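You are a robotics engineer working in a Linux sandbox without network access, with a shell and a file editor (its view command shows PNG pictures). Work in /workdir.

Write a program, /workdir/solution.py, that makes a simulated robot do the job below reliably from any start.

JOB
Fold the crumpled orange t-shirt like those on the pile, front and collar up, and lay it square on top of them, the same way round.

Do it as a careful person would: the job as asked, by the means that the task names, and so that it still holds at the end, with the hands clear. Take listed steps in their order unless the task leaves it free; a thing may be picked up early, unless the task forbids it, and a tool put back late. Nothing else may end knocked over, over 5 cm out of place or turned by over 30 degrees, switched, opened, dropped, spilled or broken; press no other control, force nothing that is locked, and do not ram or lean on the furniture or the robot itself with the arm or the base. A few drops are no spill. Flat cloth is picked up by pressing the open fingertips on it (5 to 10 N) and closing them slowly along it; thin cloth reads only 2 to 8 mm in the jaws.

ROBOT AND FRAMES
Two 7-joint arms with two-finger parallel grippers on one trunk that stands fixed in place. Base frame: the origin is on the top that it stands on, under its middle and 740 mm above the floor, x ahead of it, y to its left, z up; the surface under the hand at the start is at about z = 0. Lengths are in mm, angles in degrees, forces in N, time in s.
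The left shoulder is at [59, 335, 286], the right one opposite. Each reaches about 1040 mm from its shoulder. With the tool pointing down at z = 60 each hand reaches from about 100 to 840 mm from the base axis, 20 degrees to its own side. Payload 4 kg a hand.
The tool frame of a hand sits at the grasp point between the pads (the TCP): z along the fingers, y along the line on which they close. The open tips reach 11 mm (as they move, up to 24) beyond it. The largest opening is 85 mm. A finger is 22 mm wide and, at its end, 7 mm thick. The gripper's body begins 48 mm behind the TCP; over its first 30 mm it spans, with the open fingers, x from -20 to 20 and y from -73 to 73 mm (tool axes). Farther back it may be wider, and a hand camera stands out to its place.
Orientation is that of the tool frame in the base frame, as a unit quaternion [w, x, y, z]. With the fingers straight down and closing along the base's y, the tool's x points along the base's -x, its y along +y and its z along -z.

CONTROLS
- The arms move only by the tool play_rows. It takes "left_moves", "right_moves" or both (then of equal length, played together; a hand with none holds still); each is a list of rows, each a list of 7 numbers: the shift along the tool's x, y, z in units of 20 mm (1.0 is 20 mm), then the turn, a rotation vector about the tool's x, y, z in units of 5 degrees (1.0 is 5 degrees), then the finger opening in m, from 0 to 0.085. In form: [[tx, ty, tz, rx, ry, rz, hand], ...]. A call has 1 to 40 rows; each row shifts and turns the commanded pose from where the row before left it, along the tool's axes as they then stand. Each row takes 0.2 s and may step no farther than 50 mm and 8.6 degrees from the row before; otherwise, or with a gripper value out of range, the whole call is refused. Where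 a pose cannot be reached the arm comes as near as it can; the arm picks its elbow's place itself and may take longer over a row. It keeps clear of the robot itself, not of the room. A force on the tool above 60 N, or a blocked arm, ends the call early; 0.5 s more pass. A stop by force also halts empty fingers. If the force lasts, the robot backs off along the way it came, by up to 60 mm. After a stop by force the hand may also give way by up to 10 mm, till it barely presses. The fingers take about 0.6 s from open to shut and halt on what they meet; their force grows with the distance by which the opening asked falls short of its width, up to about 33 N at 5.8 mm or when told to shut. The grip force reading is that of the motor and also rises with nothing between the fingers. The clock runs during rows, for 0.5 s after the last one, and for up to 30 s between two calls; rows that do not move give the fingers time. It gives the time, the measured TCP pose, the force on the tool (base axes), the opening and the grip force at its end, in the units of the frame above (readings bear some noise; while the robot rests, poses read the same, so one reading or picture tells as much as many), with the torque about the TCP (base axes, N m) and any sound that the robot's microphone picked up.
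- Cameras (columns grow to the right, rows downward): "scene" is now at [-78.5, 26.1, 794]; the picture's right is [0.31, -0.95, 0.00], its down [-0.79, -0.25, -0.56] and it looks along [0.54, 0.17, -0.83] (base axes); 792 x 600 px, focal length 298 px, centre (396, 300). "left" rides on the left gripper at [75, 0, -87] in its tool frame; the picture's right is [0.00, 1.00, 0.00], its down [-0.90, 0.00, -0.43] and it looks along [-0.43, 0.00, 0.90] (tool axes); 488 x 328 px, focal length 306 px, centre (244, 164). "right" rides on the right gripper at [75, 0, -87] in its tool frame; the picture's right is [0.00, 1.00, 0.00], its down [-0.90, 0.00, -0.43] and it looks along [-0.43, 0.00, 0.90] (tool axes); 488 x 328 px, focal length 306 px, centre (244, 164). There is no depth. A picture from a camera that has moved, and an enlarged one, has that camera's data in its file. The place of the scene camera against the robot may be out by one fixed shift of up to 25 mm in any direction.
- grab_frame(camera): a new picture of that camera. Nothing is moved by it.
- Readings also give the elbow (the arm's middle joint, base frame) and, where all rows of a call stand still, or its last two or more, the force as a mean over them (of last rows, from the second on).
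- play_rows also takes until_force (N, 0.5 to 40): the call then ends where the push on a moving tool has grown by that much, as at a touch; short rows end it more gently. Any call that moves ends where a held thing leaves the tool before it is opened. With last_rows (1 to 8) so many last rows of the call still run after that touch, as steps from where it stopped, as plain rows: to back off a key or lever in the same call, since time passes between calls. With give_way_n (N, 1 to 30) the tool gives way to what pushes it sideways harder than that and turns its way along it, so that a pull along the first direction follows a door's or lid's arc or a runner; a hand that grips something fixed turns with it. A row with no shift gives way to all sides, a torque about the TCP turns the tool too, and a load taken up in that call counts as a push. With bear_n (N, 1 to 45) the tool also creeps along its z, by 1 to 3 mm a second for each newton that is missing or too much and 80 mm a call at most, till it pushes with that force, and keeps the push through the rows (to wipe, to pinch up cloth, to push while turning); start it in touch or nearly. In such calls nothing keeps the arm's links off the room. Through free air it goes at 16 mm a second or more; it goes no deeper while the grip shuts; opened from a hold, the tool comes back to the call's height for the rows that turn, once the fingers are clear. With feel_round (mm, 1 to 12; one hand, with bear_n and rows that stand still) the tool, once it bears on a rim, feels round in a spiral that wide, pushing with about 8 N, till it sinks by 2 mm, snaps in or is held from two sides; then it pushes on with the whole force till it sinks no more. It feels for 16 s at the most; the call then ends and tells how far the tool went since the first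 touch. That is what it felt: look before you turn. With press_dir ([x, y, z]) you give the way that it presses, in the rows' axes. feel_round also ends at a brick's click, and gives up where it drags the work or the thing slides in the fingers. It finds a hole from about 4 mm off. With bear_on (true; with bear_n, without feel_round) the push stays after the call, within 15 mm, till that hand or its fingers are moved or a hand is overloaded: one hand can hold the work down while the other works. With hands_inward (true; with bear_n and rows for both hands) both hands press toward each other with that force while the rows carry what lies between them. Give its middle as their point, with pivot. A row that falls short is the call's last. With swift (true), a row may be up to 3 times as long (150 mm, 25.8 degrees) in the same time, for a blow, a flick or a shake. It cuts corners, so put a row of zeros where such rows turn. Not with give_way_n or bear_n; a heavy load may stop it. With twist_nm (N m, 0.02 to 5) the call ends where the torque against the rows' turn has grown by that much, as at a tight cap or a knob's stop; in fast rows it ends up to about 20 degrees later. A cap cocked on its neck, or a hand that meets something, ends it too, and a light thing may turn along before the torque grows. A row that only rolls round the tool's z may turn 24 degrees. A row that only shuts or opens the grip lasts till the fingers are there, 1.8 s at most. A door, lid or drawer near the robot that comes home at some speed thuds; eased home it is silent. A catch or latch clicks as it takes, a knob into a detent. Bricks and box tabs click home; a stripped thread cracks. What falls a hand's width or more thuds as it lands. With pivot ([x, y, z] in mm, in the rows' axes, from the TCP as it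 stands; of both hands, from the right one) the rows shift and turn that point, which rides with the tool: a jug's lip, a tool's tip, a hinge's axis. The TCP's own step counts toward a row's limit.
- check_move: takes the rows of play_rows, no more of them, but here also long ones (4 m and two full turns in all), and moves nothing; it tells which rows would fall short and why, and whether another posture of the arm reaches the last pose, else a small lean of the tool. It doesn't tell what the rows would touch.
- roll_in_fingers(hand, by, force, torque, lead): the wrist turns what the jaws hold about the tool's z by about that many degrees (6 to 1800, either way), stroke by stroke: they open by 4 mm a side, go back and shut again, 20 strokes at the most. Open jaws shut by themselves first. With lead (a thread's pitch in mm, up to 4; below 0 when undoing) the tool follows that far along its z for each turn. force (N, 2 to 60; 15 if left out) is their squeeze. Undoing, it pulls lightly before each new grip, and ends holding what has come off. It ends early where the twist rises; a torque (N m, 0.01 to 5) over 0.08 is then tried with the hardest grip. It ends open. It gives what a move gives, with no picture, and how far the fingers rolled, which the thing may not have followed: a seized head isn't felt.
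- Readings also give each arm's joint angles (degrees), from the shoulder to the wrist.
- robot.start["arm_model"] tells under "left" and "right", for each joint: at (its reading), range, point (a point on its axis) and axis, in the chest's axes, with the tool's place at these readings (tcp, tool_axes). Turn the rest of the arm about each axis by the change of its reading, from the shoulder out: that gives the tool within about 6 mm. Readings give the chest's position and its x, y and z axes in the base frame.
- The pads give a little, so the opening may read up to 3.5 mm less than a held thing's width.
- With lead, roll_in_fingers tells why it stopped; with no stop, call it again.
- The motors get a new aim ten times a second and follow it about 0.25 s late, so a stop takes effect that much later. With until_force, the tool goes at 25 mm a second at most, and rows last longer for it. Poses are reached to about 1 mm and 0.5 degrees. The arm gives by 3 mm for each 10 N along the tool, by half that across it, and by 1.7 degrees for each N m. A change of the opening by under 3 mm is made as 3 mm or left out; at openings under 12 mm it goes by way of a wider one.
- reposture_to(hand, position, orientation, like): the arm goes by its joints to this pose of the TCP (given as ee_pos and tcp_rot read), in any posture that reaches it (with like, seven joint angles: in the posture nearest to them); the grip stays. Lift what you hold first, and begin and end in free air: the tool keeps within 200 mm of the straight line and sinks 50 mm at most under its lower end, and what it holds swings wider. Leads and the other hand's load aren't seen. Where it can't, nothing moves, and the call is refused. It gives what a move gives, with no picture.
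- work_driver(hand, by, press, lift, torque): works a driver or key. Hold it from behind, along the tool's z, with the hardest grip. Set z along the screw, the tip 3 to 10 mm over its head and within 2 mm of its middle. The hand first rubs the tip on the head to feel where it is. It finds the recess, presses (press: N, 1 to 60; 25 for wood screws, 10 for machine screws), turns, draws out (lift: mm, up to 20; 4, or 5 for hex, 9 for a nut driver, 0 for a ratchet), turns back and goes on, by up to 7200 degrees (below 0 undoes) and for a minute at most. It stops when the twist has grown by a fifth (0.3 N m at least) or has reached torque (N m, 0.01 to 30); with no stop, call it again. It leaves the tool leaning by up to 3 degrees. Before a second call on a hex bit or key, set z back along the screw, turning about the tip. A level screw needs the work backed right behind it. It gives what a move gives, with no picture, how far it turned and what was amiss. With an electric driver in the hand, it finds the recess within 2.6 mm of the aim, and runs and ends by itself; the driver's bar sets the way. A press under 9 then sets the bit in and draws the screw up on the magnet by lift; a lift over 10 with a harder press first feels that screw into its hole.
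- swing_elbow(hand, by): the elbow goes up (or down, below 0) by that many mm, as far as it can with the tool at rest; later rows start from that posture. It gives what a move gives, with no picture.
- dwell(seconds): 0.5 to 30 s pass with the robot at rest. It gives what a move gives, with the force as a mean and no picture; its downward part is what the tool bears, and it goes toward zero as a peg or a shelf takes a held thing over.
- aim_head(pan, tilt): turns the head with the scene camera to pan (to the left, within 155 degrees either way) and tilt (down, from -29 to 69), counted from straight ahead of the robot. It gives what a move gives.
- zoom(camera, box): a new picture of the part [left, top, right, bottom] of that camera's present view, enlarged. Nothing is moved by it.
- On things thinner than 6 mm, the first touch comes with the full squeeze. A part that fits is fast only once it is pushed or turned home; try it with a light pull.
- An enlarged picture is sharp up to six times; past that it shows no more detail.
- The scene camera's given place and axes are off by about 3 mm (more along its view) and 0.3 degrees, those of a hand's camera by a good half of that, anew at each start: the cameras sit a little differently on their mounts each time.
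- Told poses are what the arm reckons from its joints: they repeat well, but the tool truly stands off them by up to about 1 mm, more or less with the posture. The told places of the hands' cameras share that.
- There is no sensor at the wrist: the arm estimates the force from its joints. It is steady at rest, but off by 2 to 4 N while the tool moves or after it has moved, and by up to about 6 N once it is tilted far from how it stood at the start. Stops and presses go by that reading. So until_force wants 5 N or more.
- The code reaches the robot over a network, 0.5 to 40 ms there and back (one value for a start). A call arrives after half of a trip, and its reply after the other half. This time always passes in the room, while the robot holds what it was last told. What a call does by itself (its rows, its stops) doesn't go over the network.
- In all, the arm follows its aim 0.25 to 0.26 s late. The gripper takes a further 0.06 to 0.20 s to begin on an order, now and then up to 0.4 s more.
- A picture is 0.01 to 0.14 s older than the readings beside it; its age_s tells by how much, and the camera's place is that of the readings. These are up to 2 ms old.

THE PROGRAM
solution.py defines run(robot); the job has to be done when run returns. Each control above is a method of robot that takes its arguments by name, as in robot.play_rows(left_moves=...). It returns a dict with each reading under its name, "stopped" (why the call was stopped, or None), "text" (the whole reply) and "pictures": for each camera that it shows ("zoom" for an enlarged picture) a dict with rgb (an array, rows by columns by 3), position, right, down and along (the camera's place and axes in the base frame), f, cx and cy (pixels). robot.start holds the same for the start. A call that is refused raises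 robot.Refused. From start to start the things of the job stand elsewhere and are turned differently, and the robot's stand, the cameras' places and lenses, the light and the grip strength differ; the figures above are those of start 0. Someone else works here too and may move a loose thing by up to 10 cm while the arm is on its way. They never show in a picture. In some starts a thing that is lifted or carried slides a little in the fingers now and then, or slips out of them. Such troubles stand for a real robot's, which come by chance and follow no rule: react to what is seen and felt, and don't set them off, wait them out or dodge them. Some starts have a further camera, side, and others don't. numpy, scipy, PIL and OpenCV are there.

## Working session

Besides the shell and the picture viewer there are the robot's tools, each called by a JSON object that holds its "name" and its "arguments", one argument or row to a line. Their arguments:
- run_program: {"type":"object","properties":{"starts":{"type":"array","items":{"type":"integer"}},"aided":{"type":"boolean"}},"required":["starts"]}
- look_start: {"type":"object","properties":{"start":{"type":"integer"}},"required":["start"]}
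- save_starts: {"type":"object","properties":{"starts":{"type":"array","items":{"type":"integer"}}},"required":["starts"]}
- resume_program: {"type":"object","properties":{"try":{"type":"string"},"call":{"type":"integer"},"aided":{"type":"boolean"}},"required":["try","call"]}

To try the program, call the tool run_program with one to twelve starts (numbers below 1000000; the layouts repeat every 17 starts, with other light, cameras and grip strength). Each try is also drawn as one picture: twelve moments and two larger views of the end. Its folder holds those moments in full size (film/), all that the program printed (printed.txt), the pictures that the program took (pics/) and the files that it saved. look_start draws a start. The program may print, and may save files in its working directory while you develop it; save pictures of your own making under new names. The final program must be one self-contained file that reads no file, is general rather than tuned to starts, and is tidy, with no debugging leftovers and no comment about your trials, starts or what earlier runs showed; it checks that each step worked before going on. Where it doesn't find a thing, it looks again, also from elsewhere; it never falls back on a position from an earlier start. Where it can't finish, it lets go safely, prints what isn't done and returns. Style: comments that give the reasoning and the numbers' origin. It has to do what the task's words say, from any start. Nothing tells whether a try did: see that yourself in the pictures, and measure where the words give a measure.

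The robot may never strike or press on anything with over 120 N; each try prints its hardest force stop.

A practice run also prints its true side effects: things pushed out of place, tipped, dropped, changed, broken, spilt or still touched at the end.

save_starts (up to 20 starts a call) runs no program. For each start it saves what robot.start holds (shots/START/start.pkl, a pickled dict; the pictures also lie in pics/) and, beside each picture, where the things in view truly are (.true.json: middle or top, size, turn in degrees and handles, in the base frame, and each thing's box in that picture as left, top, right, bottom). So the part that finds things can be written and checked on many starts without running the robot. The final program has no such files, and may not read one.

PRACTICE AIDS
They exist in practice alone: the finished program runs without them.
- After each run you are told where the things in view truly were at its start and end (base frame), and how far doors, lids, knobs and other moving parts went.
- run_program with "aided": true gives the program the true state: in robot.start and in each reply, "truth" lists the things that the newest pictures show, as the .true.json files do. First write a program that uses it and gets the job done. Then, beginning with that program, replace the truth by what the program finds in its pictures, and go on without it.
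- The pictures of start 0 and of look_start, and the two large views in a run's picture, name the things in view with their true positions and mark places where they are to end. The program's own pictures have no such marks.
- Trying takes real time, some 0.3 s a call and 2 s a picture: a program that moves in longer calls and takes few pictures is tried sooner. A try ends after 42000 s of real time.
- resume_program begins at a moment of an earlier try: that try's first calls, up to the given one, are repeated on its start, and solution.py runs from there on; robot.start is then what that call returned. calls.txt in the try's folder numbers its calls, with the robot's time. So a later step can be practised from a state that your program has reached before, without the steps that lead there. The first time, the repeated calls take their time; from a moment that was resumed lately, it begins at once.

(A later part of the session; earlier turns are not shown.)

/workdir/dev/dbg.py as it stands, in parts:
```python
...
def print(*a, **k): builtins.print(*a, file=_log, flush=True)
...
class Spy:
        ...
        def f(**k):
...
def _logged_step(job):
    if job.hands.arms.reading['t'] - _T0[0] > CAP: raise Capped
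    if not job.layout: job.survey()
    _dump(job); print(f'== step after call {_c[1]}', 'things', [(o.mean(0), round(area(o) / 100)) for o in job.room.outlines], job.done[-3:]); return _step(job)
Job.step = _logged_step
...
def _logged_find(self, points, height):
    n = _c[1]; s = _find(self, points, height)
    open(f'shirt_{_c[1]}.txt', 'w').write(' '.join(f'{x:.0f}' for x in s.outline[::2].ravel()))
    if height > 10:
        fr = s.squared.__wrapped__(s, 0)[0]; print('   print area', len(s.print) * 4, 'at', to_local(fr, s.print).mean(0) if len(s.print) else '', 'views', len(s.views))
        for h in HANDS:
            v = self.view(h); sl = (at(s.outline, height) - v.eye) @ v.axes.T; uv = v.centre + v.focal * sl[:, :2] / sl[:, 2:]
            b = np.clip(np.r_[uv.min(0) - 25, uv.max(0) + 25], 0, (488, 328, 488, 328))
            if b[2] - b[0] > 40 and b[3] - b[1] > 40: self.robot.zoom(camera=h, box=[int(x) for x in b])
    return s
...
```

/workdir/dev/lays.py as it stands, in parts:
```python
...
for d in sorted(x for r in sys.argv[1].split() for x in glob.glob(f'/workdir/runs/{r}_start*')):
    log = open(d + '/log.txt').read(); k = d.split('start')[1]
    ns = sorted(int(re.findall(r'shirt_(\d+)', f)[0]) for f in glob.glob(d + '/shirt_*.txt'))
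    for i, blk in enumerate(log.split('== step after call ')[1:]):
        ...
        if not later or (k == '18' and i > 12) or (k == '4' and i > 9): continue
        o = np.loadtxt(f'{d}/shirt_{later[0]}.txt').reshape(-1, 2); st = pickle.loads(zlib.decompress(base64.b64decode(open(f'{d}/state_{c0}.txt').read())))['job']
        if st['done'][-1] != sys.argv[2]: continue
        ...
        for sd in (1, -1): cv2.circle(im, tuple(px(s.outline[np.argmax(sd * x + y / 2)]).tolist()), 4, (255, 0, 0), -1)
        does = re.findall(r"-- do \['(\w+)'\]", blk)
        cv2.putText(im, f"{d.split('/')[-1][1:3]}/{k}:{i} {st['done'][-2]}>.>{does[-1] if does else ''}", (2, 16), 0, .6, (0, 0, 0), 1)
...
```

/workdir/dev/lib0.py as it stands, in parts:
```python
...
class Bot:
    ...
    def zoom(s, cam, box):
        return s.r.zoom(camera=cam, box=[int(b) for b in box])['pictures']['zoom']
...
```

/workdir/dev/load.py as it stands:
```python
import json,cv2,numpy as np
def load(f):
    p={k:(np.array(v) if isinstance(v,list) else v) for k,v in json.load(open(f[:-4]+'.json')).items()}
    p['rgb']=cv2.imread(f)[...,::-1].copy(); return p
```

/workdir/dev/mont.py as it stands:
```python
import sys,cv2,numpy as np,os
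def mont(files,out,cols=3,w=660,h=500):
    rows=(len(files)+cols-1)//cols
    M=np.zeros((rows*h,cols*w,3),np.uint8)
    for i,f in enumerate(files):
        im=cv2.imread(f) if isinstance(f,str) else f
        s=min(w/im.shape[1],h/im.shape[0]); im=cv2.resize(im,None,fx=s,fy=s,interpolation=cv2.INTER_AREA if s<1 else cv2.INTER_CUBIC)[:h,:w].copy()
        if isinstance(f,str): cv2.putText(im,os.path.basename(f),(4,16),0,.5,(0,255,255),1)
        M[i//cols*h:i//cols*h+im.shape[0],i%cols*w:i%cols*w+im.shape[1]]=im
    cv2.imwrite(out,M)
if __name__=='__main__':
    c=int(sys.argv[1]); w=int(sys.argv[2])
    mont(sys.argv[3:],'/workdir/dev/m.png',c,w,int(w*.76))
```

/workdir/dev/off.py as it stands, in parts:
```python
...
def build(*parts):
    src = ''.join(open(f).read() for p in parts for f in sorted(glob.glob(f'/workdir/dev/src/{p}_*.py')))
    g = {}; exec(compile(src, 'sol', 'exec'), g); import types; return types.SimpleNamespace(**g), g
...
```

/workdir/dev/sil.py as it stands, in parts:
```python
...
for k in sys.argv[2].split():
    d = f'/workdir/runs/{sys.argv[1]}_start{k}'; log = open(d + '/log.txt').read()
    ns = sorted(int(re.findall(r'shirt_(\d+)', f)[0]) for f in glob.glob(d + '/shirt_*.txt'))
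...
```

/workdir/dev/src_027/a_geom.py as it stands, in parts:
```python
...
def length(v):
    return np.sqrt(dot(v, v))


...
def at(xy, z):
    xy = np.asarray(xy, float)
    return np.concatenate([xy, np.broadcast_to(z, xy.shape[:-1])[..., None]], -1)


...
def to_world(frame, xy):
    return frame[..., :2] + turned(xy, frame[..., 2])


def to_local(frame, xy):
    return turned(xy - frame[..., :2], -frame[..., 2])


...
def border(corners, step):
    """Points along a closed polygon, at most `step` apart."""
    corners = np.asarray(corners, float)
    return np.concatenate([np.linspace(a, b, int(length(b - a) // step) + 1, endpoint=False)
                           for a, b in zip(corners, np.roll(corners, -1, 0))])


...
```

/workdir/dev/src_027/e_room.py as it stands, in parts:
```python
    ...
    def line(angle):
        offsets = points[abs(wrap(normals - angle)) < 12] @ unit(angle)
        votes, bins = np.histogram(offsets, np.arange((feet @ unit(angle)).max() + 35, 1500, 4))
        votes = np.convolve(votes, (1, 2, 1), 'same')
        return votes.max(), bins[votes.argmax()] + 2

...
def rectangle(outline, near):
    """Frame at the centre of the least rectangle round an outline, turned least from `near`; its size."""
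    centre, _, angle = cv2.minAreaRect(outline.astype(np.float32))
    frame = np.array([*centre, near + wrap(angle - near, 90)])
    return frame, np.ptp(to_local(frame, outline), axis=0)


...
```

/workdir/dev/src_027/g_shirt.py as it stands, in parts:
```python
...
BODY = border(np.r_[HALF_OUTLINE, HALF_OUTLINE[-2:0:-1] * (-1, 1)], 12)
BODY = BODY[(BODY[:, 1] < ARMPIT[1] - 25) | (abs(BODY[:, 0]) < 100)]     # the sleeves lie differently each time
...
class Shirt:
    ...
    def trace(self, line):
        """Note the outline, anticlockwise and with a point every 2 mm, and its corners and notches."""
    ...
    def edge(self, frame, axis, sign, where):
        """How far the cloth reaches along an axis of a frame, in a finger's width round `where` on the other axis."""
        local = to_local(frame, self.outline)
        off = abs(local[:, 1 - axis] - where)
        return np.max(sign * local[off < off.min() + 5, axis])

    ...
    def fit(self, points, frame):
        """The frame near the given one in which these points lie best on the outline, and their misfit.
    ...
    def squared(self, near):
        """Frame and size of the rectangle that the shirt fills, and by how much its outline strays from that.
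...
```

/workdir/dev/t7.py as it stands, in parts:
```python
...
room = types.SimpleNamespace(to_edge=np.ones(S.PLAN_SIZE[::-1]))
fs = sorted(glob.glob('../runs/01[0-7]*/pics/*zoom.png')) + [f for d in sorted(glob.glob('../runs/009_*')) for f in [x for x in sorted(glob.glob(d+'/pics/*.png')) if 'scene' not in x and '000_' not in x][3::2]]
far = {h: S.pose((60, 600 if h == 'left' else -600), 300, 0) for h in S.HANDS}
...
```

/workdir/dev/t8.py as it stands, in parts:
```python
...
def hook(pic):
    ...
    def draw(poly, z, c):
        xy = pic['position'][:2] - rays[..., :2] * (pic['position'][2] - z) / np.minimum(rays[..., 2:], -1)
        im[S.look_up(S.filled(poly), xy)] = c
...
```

View /workdir/dev/m.png

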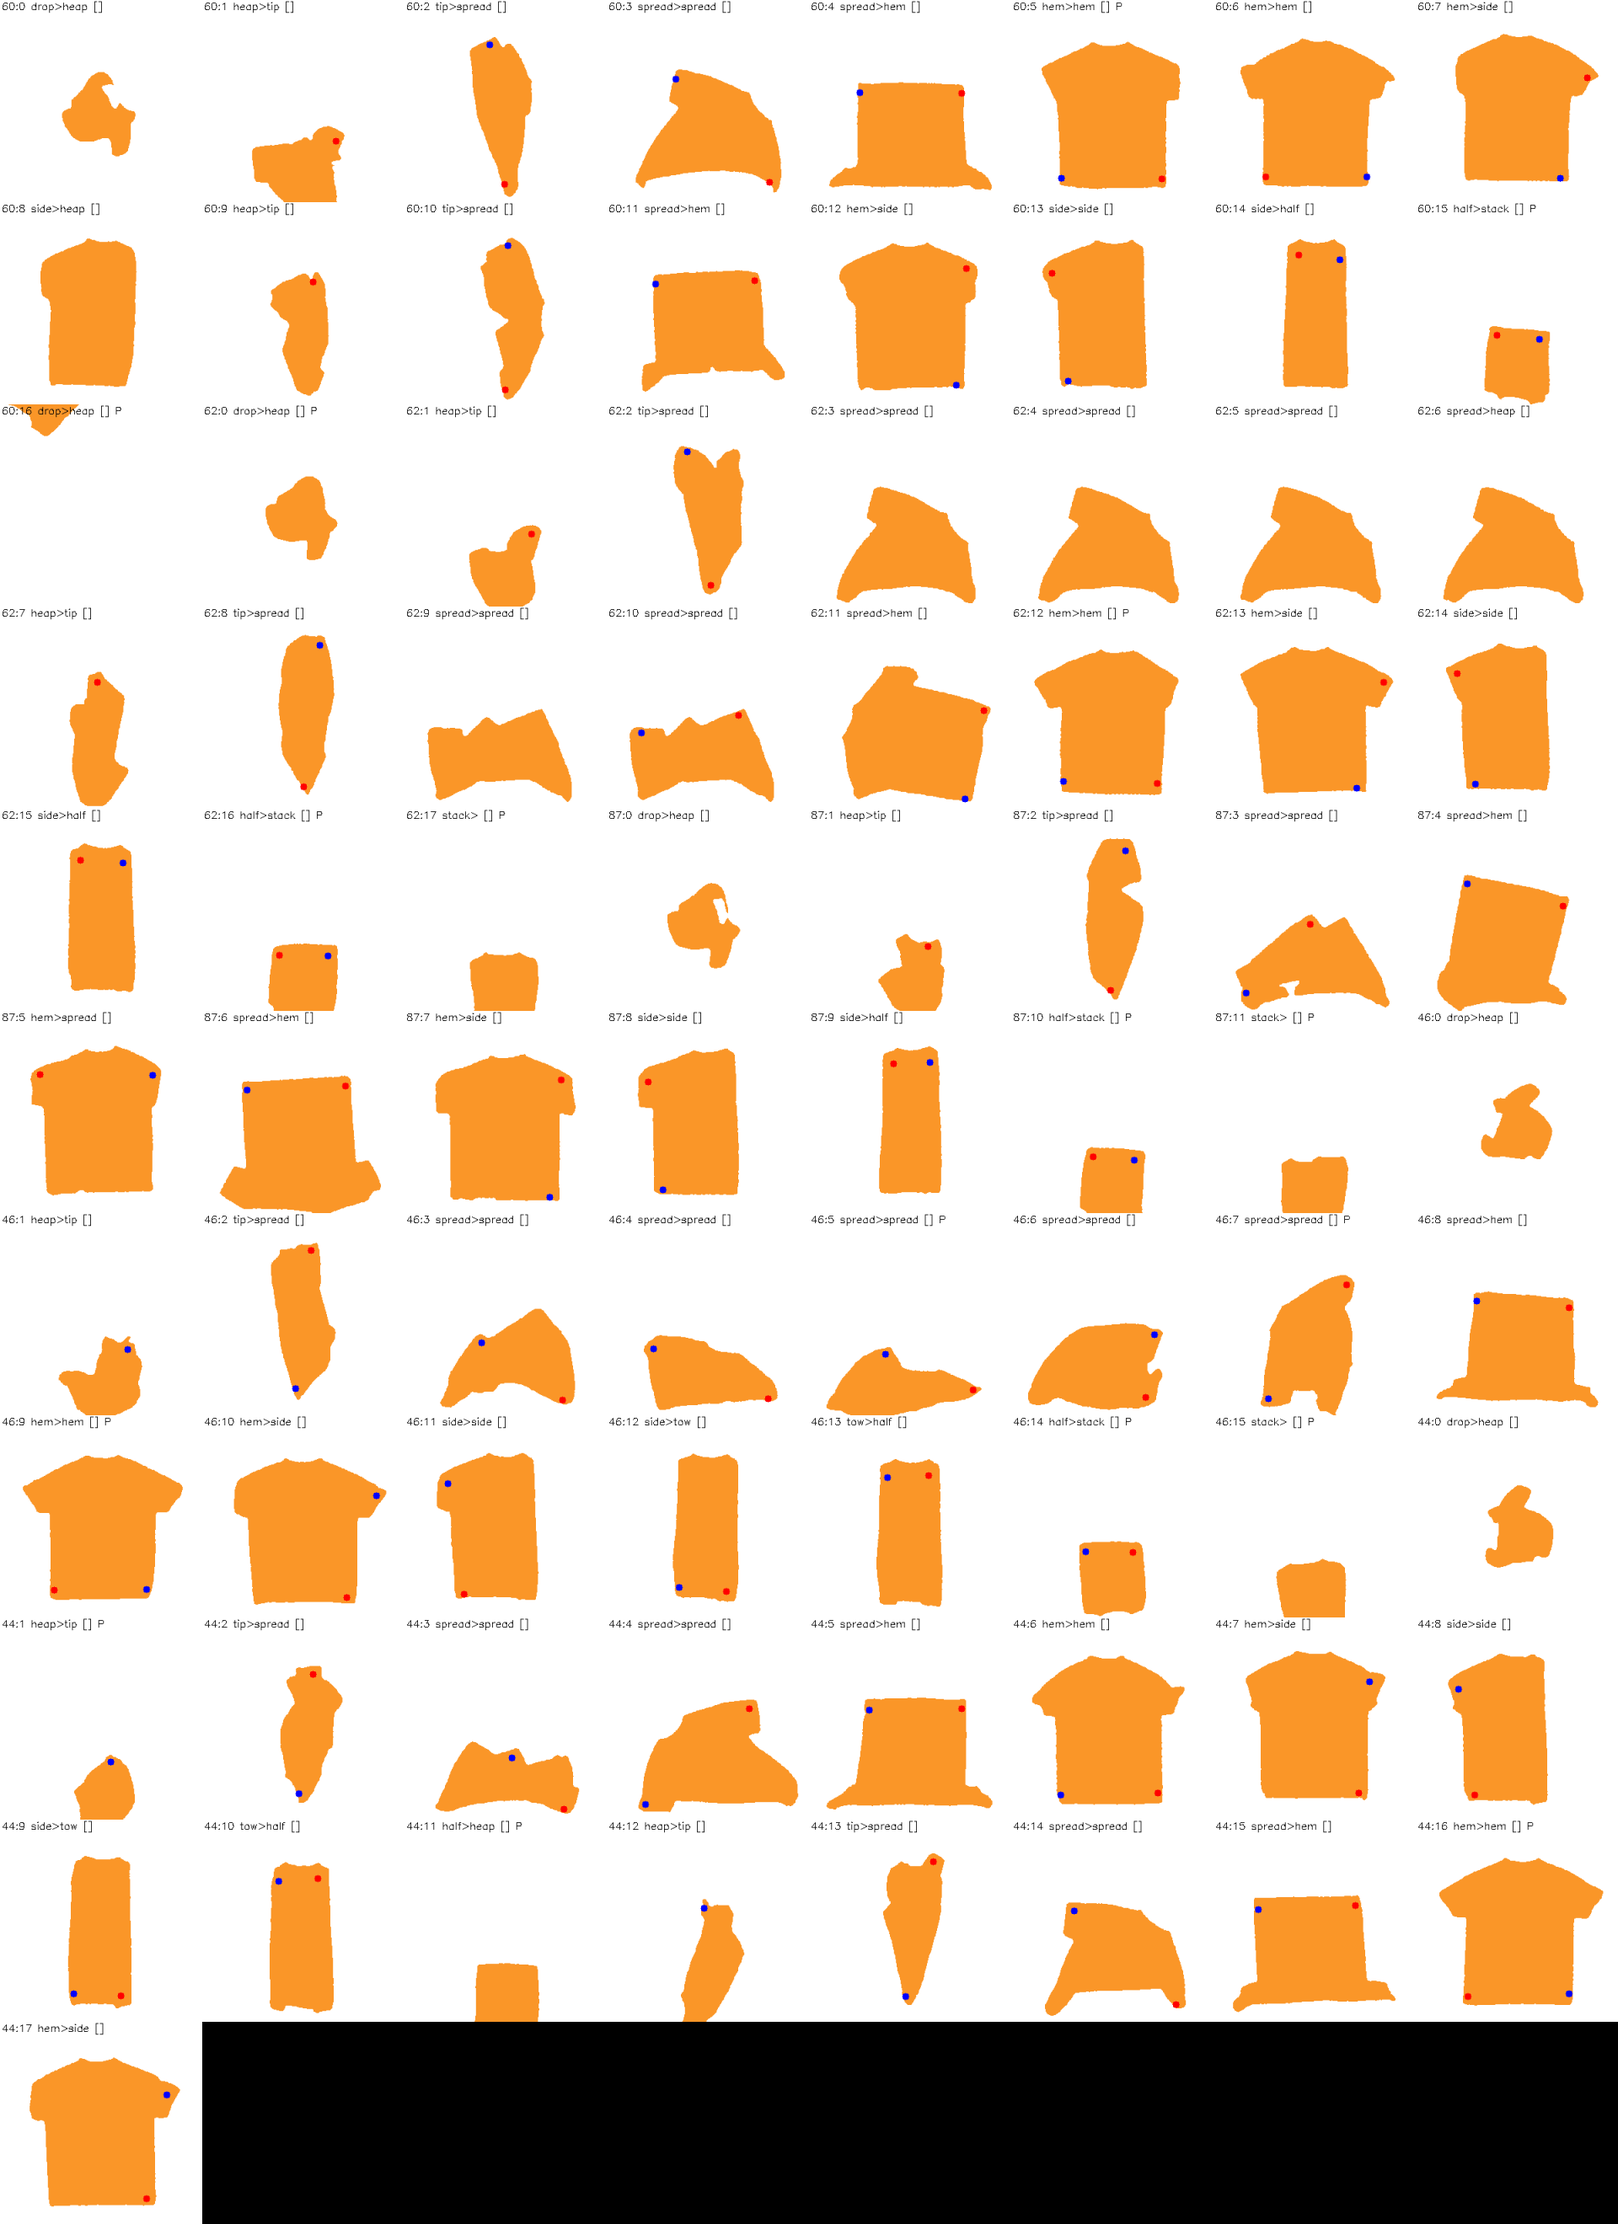

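```bash
cd /workdir/dev; cat off.py | head -50; cat > top.py <<'E'
"""top.py run 'k k' : packet before and after stacking, mapped to the plan in its own frame, with the true neck"""
from off import *
import json
S, g = build('[a-i]'); ims = []
for k in sys.argv[2].split():
    d = f'/workdir/runs/{sys.argv[1]}_start{k}'; log = open(d + '/log.txt').read(); zs = sorted(glob.glob(d + '/pics/*zoom.png')); n = 0
    for blk in log.split('== step after call ')[1:]:
        if 'print area' not in blk: continue
        count = len(re.findall(r'pic ', blk.split('print area')[1].split('squared')[0])) - 2; fs = zs[n:n + count]; n += count
        fr, size = [np.array(a.replace(',', ' ').split(), float) for a in re.findall(r'squared \[array\(\[([^\]]*)\]\), array\(\[([^\]]*)\]', blk)[0]]
        z = 57 if "'stack']" in blk.split('\n')[0] else 15
        cams = [json.load(open(f[:-3] + 'json')) for f in fs]; c = None
        P = [pic(f) for f in fs]; p = min(P, key=lambda p: S.length(np.array(p['position'][:2]) - fr[:2]) / p['position'][2])
        def uv(q): s = (q - p['position']) @ np.array([p['right'], p['down'], p['along']]).T; return np.array([p['cx'], p['cy']]) - .5 + p['f'] * s[..., :2] / s[..., 2:]
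        loc = (np.moveaxis(np.indices((420, 380))[::-1], 0, -1) - (190, 210)) / (1.5, -1.5)
        im = cv2.remap(p['rgb'][..., ::-1].copy(), uv(S.at(S.to_world(fr, loc), z)).astype('f4'), None, cv2.INTER_LINEAR).astype(float); im = np.clip(im * 215 / np.percentile(im, 98), 0, 255).astype('u1')
        px = lambda q: tuple(np.rint(np.array(q) * (1.5, -1.5) + (190, 210)).astype(int).tolist())
        cv2.rectangle(im, px(-size / 2), px(size / 2), (0, 255, 0), 1); cv2.line(im, px((0, -140)), px((0, 140)), (0, 255, 0), 1); t = ''
        m = re.findall(r'neck \[([^\]]*)\]', blk)
        if m: q = S.to_local(fr, np.array(m[0].split(','), float)[:2]); cv2.circle(im, px(q), 4, (255, 0, 0), -1); t = f'{q[0] * np.sign(q[1]):.0f}'
        if z == 15: im = im[::-1, ::-1].copy()
        cv2.putText(im, f"{k} {'stack' if z > 20 else 'half'} {t}", (4, 16), 0, .6, (0, 0, 255), 2); ims.append(im)
mont(ims, 'm.png', 6, 323, 357)
E
grep -n "^def " off.py
```

```text
import sys, glob, json, numpy as np, cv2, re, importlib
sys.path.insert(0, '/workdir/dev')
from load import load
from mont import mont
def build(*parts):
    src = ''.join(open(f).read() for p in parts for f in sorted(glob.glob(f'/workdir/dev/src/{p}_*.py')))
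    g = {}; exec(compile(src, 'sol', 'exec'), g); import types; return types.SimpleNamespace(**g), g
def sweep_views(S, d):
    fs = sorted(f for f in glob.glob(d + '/pics/*.png') if '000_' not in f)[:12]; out = []
    P = ((-50, 420, 510, 35), (0, 420, 510, 35), (45, 420, 510, 35), (45, 290, 450, 10), (0, 290, 450, 10), (-60, 290, 450, 10))
    for i, f in enumerate(fs):
        hd, r, z, lean = P[i // 2]
        poses = {h: S.pose(S.around(h, hd, r), z, hd, S.unit(hd) * lean, 85) for h in S.HANDS}
        out.append(S.View(load(f), 'left' if 'left' in f else 'right', poses))
    return out
def show(a):
    "plan -> x up, y left"
    return np.ascontiguousarray(np.swapaxes(a, 0, 1)[::-1, ::-1])
5:def build(*parts):
8:def sweep_views(S, d):
16:def show(a):
```

```bash
cd /workdir/dev; sed -i 's/P = \[pic(f)/P = [load(f)/' top.py; python3 top.py 027 "35 37 39 40 41 42 46 48 62 87 44 60"
```

```text
(no output)
```

View /workdir/dev/m.png

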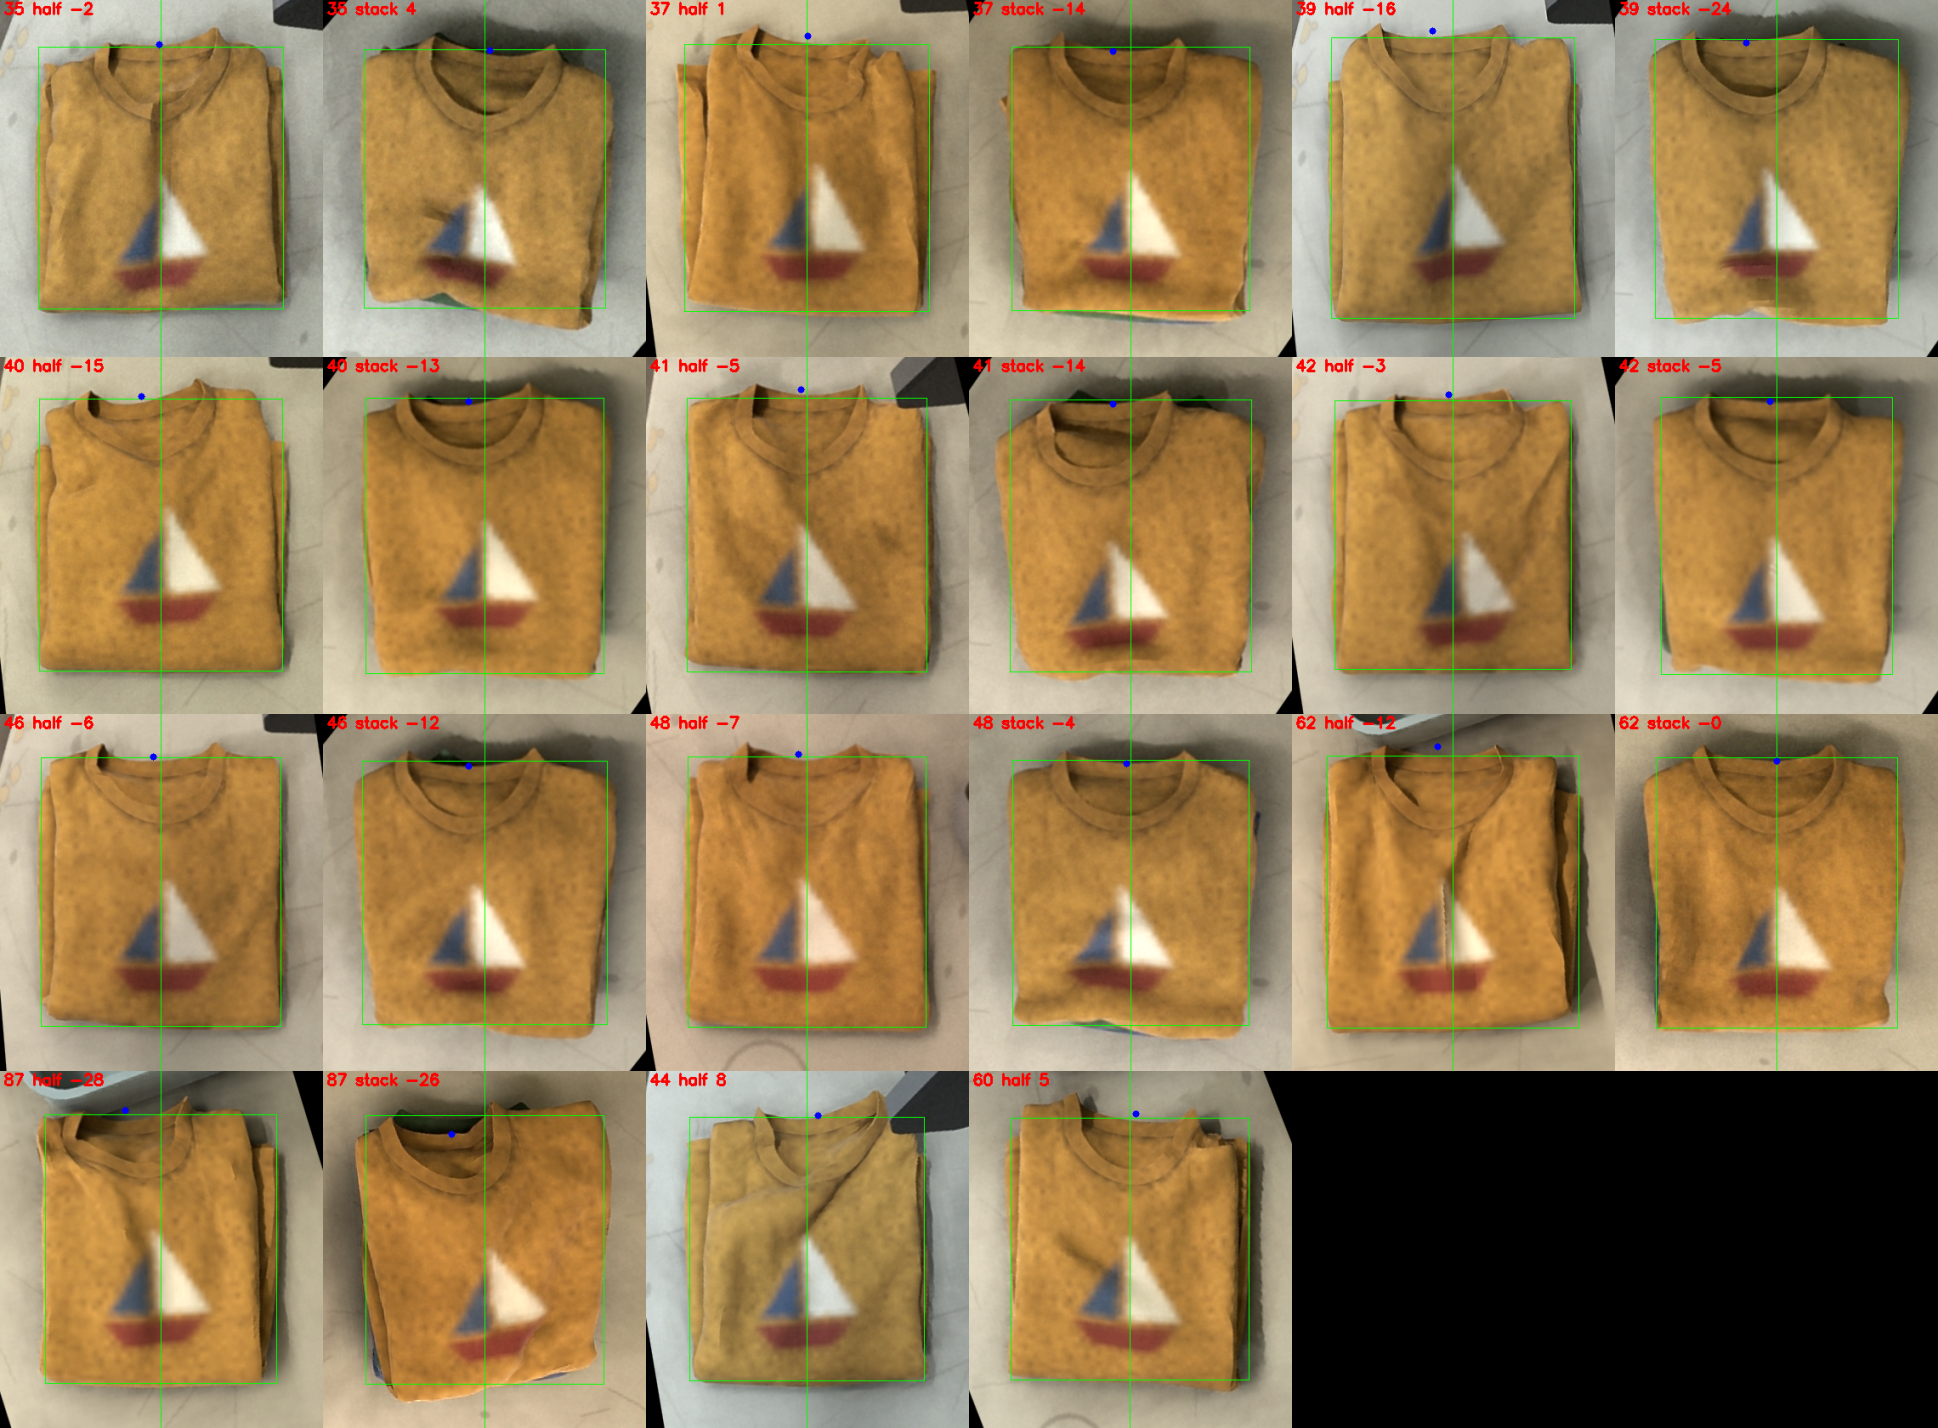

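```bash
cd /workdir/dev; cat > neck.py <<'E'
"""neck.py 'runs' : the collar's offset at each stage, true and from the silhouette"""
from off import *
import zlib, base64, pickle
S, g = build('[a-i]'); np.set_printoptions(precision=0, suppress=True, linewidth=200); err = {}
def collar(sh, fr):
    xs = np.arange(-110, 111, 2.); loc = S.to_local(fr, sh.outline)
    top = np.array([loc[abs(loc[:, 0] - x) < abs(loc[:, 0] - x).min() + 1.5, 1].max() for x in xs]); top = np.maximum(top, top.max() - 45)
    best = max(((np.interp([c - w, c + w], xs, top).sum() - np.interp([c - w + 22, c + w - 22], xs, top).sum() * .75 - np.interp([c - w - 12, c + w + 12], xs, top).sum() * .25, c) for c in range(-40, 41) for w in (44, 47, 50, 53)))
    return best[1]
for run in sys.argv[1].split():
  for d in sorted(glob.glob(f'/workdir/runs/{run}_start*')):
    log = open(d + '/log.txt').read(); ns = sorted(int(re.findall(r'shirt_(\d+)', f)[0]) for f in glob.glob(d + '/shirt_*.txt')); line = ''
    for blk in log.split('== step after call ')[1:]:
        c0 = int(blk.split()[0]); later = [n for n in ns if n > c0]; m = re.findall(r'neck \[([^\]]*)\]', blk)
        if not later or not m: continue
        st = pickle.loads(zlib.decompress(base64.b64decode(open(f'{d}/state_{c0}.txt').read())))['job']; done = st['done']; does = re.findall(r"-- do \['(\w+)'\]", blk)
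        if done[-1] not in ('hem', 'side', 'tow', 'half', 'stack') or done[-1] == 'hem' and does[-1:] != ['side']: continue
        sh = object.__new__(S.Shirt); sh.trace(S.border(np.loadtxt(f'{d}/shirt_{later[0]}.txt').reshape(-1, 2), 2)); neck = np.array(m[0].split(','), float)[:2]; name = done[-1]
        if name == 'hem': fr = sh.fit(S.BODY, st['frame'])[0]; line += '\n' + d[-12:] + ' '; e = ''
        elif name == 'side' and done[-2] == 'hem': fr = sh.fit(S.BODY[S.BODY[:, 0] < 60], st['frame'])[0]; name = 'one'; e = np.array([sh.edge(fr, 0, 1, y) for y in (30, 200, 370)])
        else:
            fr, size, _ = sh.squared(st['frame'][2] + 180 * (name == 'half')); y = size[1] / 2
            e = np.array([sum(sh.edge(fr, 0, s, v) for s in (1, -1)) for v in (30 - y, 0, y - 50)])
        t = S.to_local(fr, neck)[0]; c = sh.collar(fr) if hasattr(sh, 'collar') else collar(sh, fr); err.setdefault(name, []).append((t, c - t, *e))
        line += f'{name} {t:3.0f}/{c:3.0f} {e} '
    print(line, end='')
print()
for k, v in err.items(): print(k, 'mean', np.mean(v, 0), 'sd', np.std(v, 0), 'max err', abs(np.array(v)[:, 1]).max().round())
E
python3 neck.py "025 026 027"
```

```text
/025_start17 hem  15/ 13  one  12/ 15 [89. 92. 82.] side   9/ 11 [192. 184. 170.] tow  15/ 20 [200. 185. 170.] half -14/-19 [193. 191. 199.] stack  13/ 12 [206. 220. 204.] 
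/025_start17 hem -10/ -9  one  -8/ -7 [84. 83. 80.] 
/025_start20 hem  15/ 12  one  12/  6 [90. 89. 86.] side  12/  8 [189. 184. 173.] tow  12/ 10 [187. 183. 173.] half  -4/ -1 [185. 197. 203.] 
/025_start20 hem -11/ -8  one -17/-16 [86. 87. 84.] side  -8/-10 [179. 189. 188.] tow  -8/ -6 [178. 188. 186.] half  15/ -1 [194. 197. 195.] 
/025_start23 hem -11/ -5  one  -7/ -2 [94. 93. 93.] side -13/-10 [185. 182. 177.] tow -10/ -6 [187. 184. 177.] half  16/ 29 [184. 184. 181.] stack  23/ 16 [176. 173. 179.] 
/025_start24 hem  -8/ 11  one -14/ -8 [91. 94. 94.] side -11/-36 [192. 193. 196.] tow -10/-31 [194. 196. 195.] half  14/ 10 [206. 210. 214.] half  12/ 10 [206. 210. 215.] 
/025_start31 hem  -1/  0  one   4/  4 [90. 96. 93.] side  -5/ -6 [188. 185. 175.] tow  -3/ -2 [188. 185. 173.] half   2/ 31 [185. 188. 189.] stack   7/  3 [186. 186. 188.] 
/025_start32 hem  -2/ -2  one   9/  6 [ 88.  94. 103.] side   3/  0 [183. 195. 205.] tow   4/  0 [186. 195. 206.] half   0/  4 [215. 215. 207.] 
/025_start70 hem  -3/ -4  one  -1/ -2 [99. 92. 87.] side  -1/  0 [193. 183. 170.] half   5/-15 [186. 192. 197.] stack  -9/ -7 [186. 190. 196.] 
/025_start70 hem  -5/ -5  one  -5/ -4 [91. 91. 81.] side  13/ 11 [193. 198. 191.] half -24/-20 [208. 209. 203.] stack -16/-17 [210. 210. 208.] 
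/025_start77 hem  -1/  2  one  -5/ -4 [86. 88. 85.] side  -1/  0 [187. 184. 177.] half  -3/ -5 [191. 193. 190.] stack  -7/ -8 [189. 194. 195.] 
/025_start79 hem  -6/ -4  one  -3/ -2 [90. 91. 86.] side  -4/ -4 [187. 185. 174.] half   5/  4 [186. 190. 188.] stack  -0/ -3 [188. 188. 195.] 
/026_start12 hem -10/-10  one  -1/  3 [ 89.  96. 106.] side  -6/ -5 [183. 193. 203.] tow  -2/ -3 [184. 194. 203.] half   5/  9 [203. 203. 199.] stack  -5/ -4 [201. 216. 227.] 
/026_start18 hem  -6/ -8  one  -4/ -4 [85. 85. 79.] side   5/  6 [189. 187. 176.] tow   5/  5 [190. 188. 177.] 
/026_start20 hem -11/-16  one -11/-16 [92. 99. 98.] side -14/-18 [185. 192. 194.] tow -13/-13 [185. 194. 196.] half  10/ 10 [197. 196. 197.] stack   3/  3 [184. 199. 210.] 
/026_start22 hem  -2/  2  one   5/ 10 [89. 91. 95.] side  -1/  1 [180. 183. 181.] tow   1/  2 [179. 183. 182.] half  -8/ 23 [181. 180. 176.] stack -14/-19 [176. 190. 205.] 
/026_start24 hem   1/  0  one   6/  8 [89. 93. 91.] side   1/  2 [186. 184. 177.] tow   1/  4 [185. 184. 177.] 
/026_start25 hem  -5/ -8  one  -3/ -5 [90. 93. 89.] side   1/ -1 [188. 192. 185.] tow   2/  6 [188. 189. 183.] half  -4/ -4 [195. 196. 188.] stack  -6/-11 [182. 204. 192.] 
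/026_start27 hem  11/ 10  one   9/ 27 [88. 88. 89.] side  10/ 31 [195. 190. 186.] tow  11/ 11 [192. 190. 186.] 
/026_start31 hem  -1/ -3  one   1/  1 [91. 86. 86.] side   9/ 10 [195. 189. 185.] tow  13/ 12 [196. 191. 184.] half   8/ 33 [198. 202. 203.] 
/026_start32 hem -12/-16  one  -3/ -8 [79. 91. 89.] side  -2/ -6 [183. 192. 189.] tow   1/  2 [185. 191. 189.] half -14/-23 [201. 205. 190.] stack  -4/ -8 [194. 211. 212.] 
s/026_start4 hem   1/ -2  one   4/ -2 [92. 96. 98.] side   1/ -4 [187. 190. 195.] tow   2/ -4 [186. 192. 194.] half   1/  8 [190. 189. 190.] stack  -3/ -5 [188. 197. 203.] 
/026_start70 hem  -6/ -3  one   3/  4 [95. 94. 90.] side  -0/  2 [191. 188. 182.] half  -4/-35 [192. 203. 194.] 
/026_start77 hem  -8/ -5  one  -5/ -2 [88. 88. 85.] side  -4/ -2 [178. 178. 174.] half  10/  8 [177. 182. 180.] stack   5/  0 [173. 179. 188.] 
/027_start35 hem  -9/-12  one  -9/-10 [81. 85. 79.] side  -0/ -2 [187. 185. 179.] tow   1/ -5 [188. 190. 178.] half  -2/ -2 [190. 194. 187.] stack   3/  8 [179. 193. 195.] 
/027_start37 hem   3/ -2  one  -1/ -4 [84. 81. 76.] side   5/  2 [187. 180. 168.] tow   9/  8 [189. 182. 165.] half   1/  0 [182. 193. 196.] stack -14/ -9 [172. 187. 198.] 
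/027_start39 hem   5/ -1  one   3/ -3 [88. 85. 79.] side  13/  7 [189. 186. 178.] tow  11/  9 [191. 186. 177.] half -16/-13 [192. 192. 192.] stack -24/-22 [174. 193. 202.] 
/027_start40 hem   0/ -2  one   2/  0 [88. 91. 87.] side   3/  2 [184. 187. 177.] tow   5/  6 [185. 184. 175.] half -14/-14 [189. 194. 194.] stack -13/-13 [175. 188. 193.] 
/027_start41 hem  -2/ -4  one  -0/ -2 [87. 91. 96.] side  -7/-10 [182. 185. 183.] tow  -3/ -6 [186. 185. 183.] half  -4/ -2 [189. 190. 188.] stack -14/-16 [178. 192. 207.] 
/027_start42 hem   0/  3  one   6/  9 [91. 92. 93.] side  -0/  4 [183. 182. 179.] tow   3/  4 [185. 181. 177.] half  -2/ 29 [184. 184. 186.] stack  -6/ -7 [171. 182. 192.] 
/027_start44 hem  -4/  2  one  -3/  3 [84. 86. 83.] side  -3/  2 [185. 180. 170.] tow   1/  5 [187. 180. 169.] half   8/ 16 [180. 185. 185.] 
/027_start44 hem -11/ -4  
/027_start46 hem   4/  2  one   5/  2 [89. 88. 86.] side   6/  6 [183. 181. 177.] tow   7/  6 [183. 183. 176.] half  -5/ -3 [186. 189. 188.] stack -13/-10 [174. 193. 202.] 
/027_start48 hem  -7/ -2  one  -8/ -5 [85. 86. 82.] side  -3/  0 [186. 185. 175.] tow  -3/  0 [187. 185. 174.] half  -7/ -4 [187. 188. 186.] stack  -4/ -3 [177. 187. 191.] 
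/027_start60 hem   4/  2  one  -7/ -8 [75. 90. 91.] 
/027_start60 hem   2/  2  one   3/  5 [96. 93. 92.] side  -2/  0 [190. 181. 173.] half   5/  3 [181. 186. 191.] 
/027_start62 hem  -0/  2  one   3/  3 [91. 90. 88.] side   0/  3 [187. 190. 181.] half -11/ -8 [192. 199. 198.] stack  -0/ -8 [174. 191. 199.] 
/027_start87 hem   4/  3  one   8/  9 [90. 89. 84.] side   2/  3 [182. 171. 165.] half -28/-26 [177. 182. 182.] stack -27/-36 [170. 189. 195.] 
hem mean [-2.  0.] sd [7. 4.] max err 19.0
one mean [-0.  1. 89. 90. 88.] sd [7. 4. 4. 4. 7.] max err 18.0
side mean [  0.  -0. 187. 186. 181.] sd [7. 6. 4. 5. 9.] max err 25.0
tow mean [  2.  -1. 187. 187. 182.] sd [ 7.  5.  5.  4. 10.] max err 21.0
half mean [ -1.   2. 191. 194. 193.] sd [11. 13.  9.  9.  9.] max err 31.0
stack mean [ -5.  -2. 183. 194. 199.] sd [11.  4. 11. 11. 10.] max err 9.0
```

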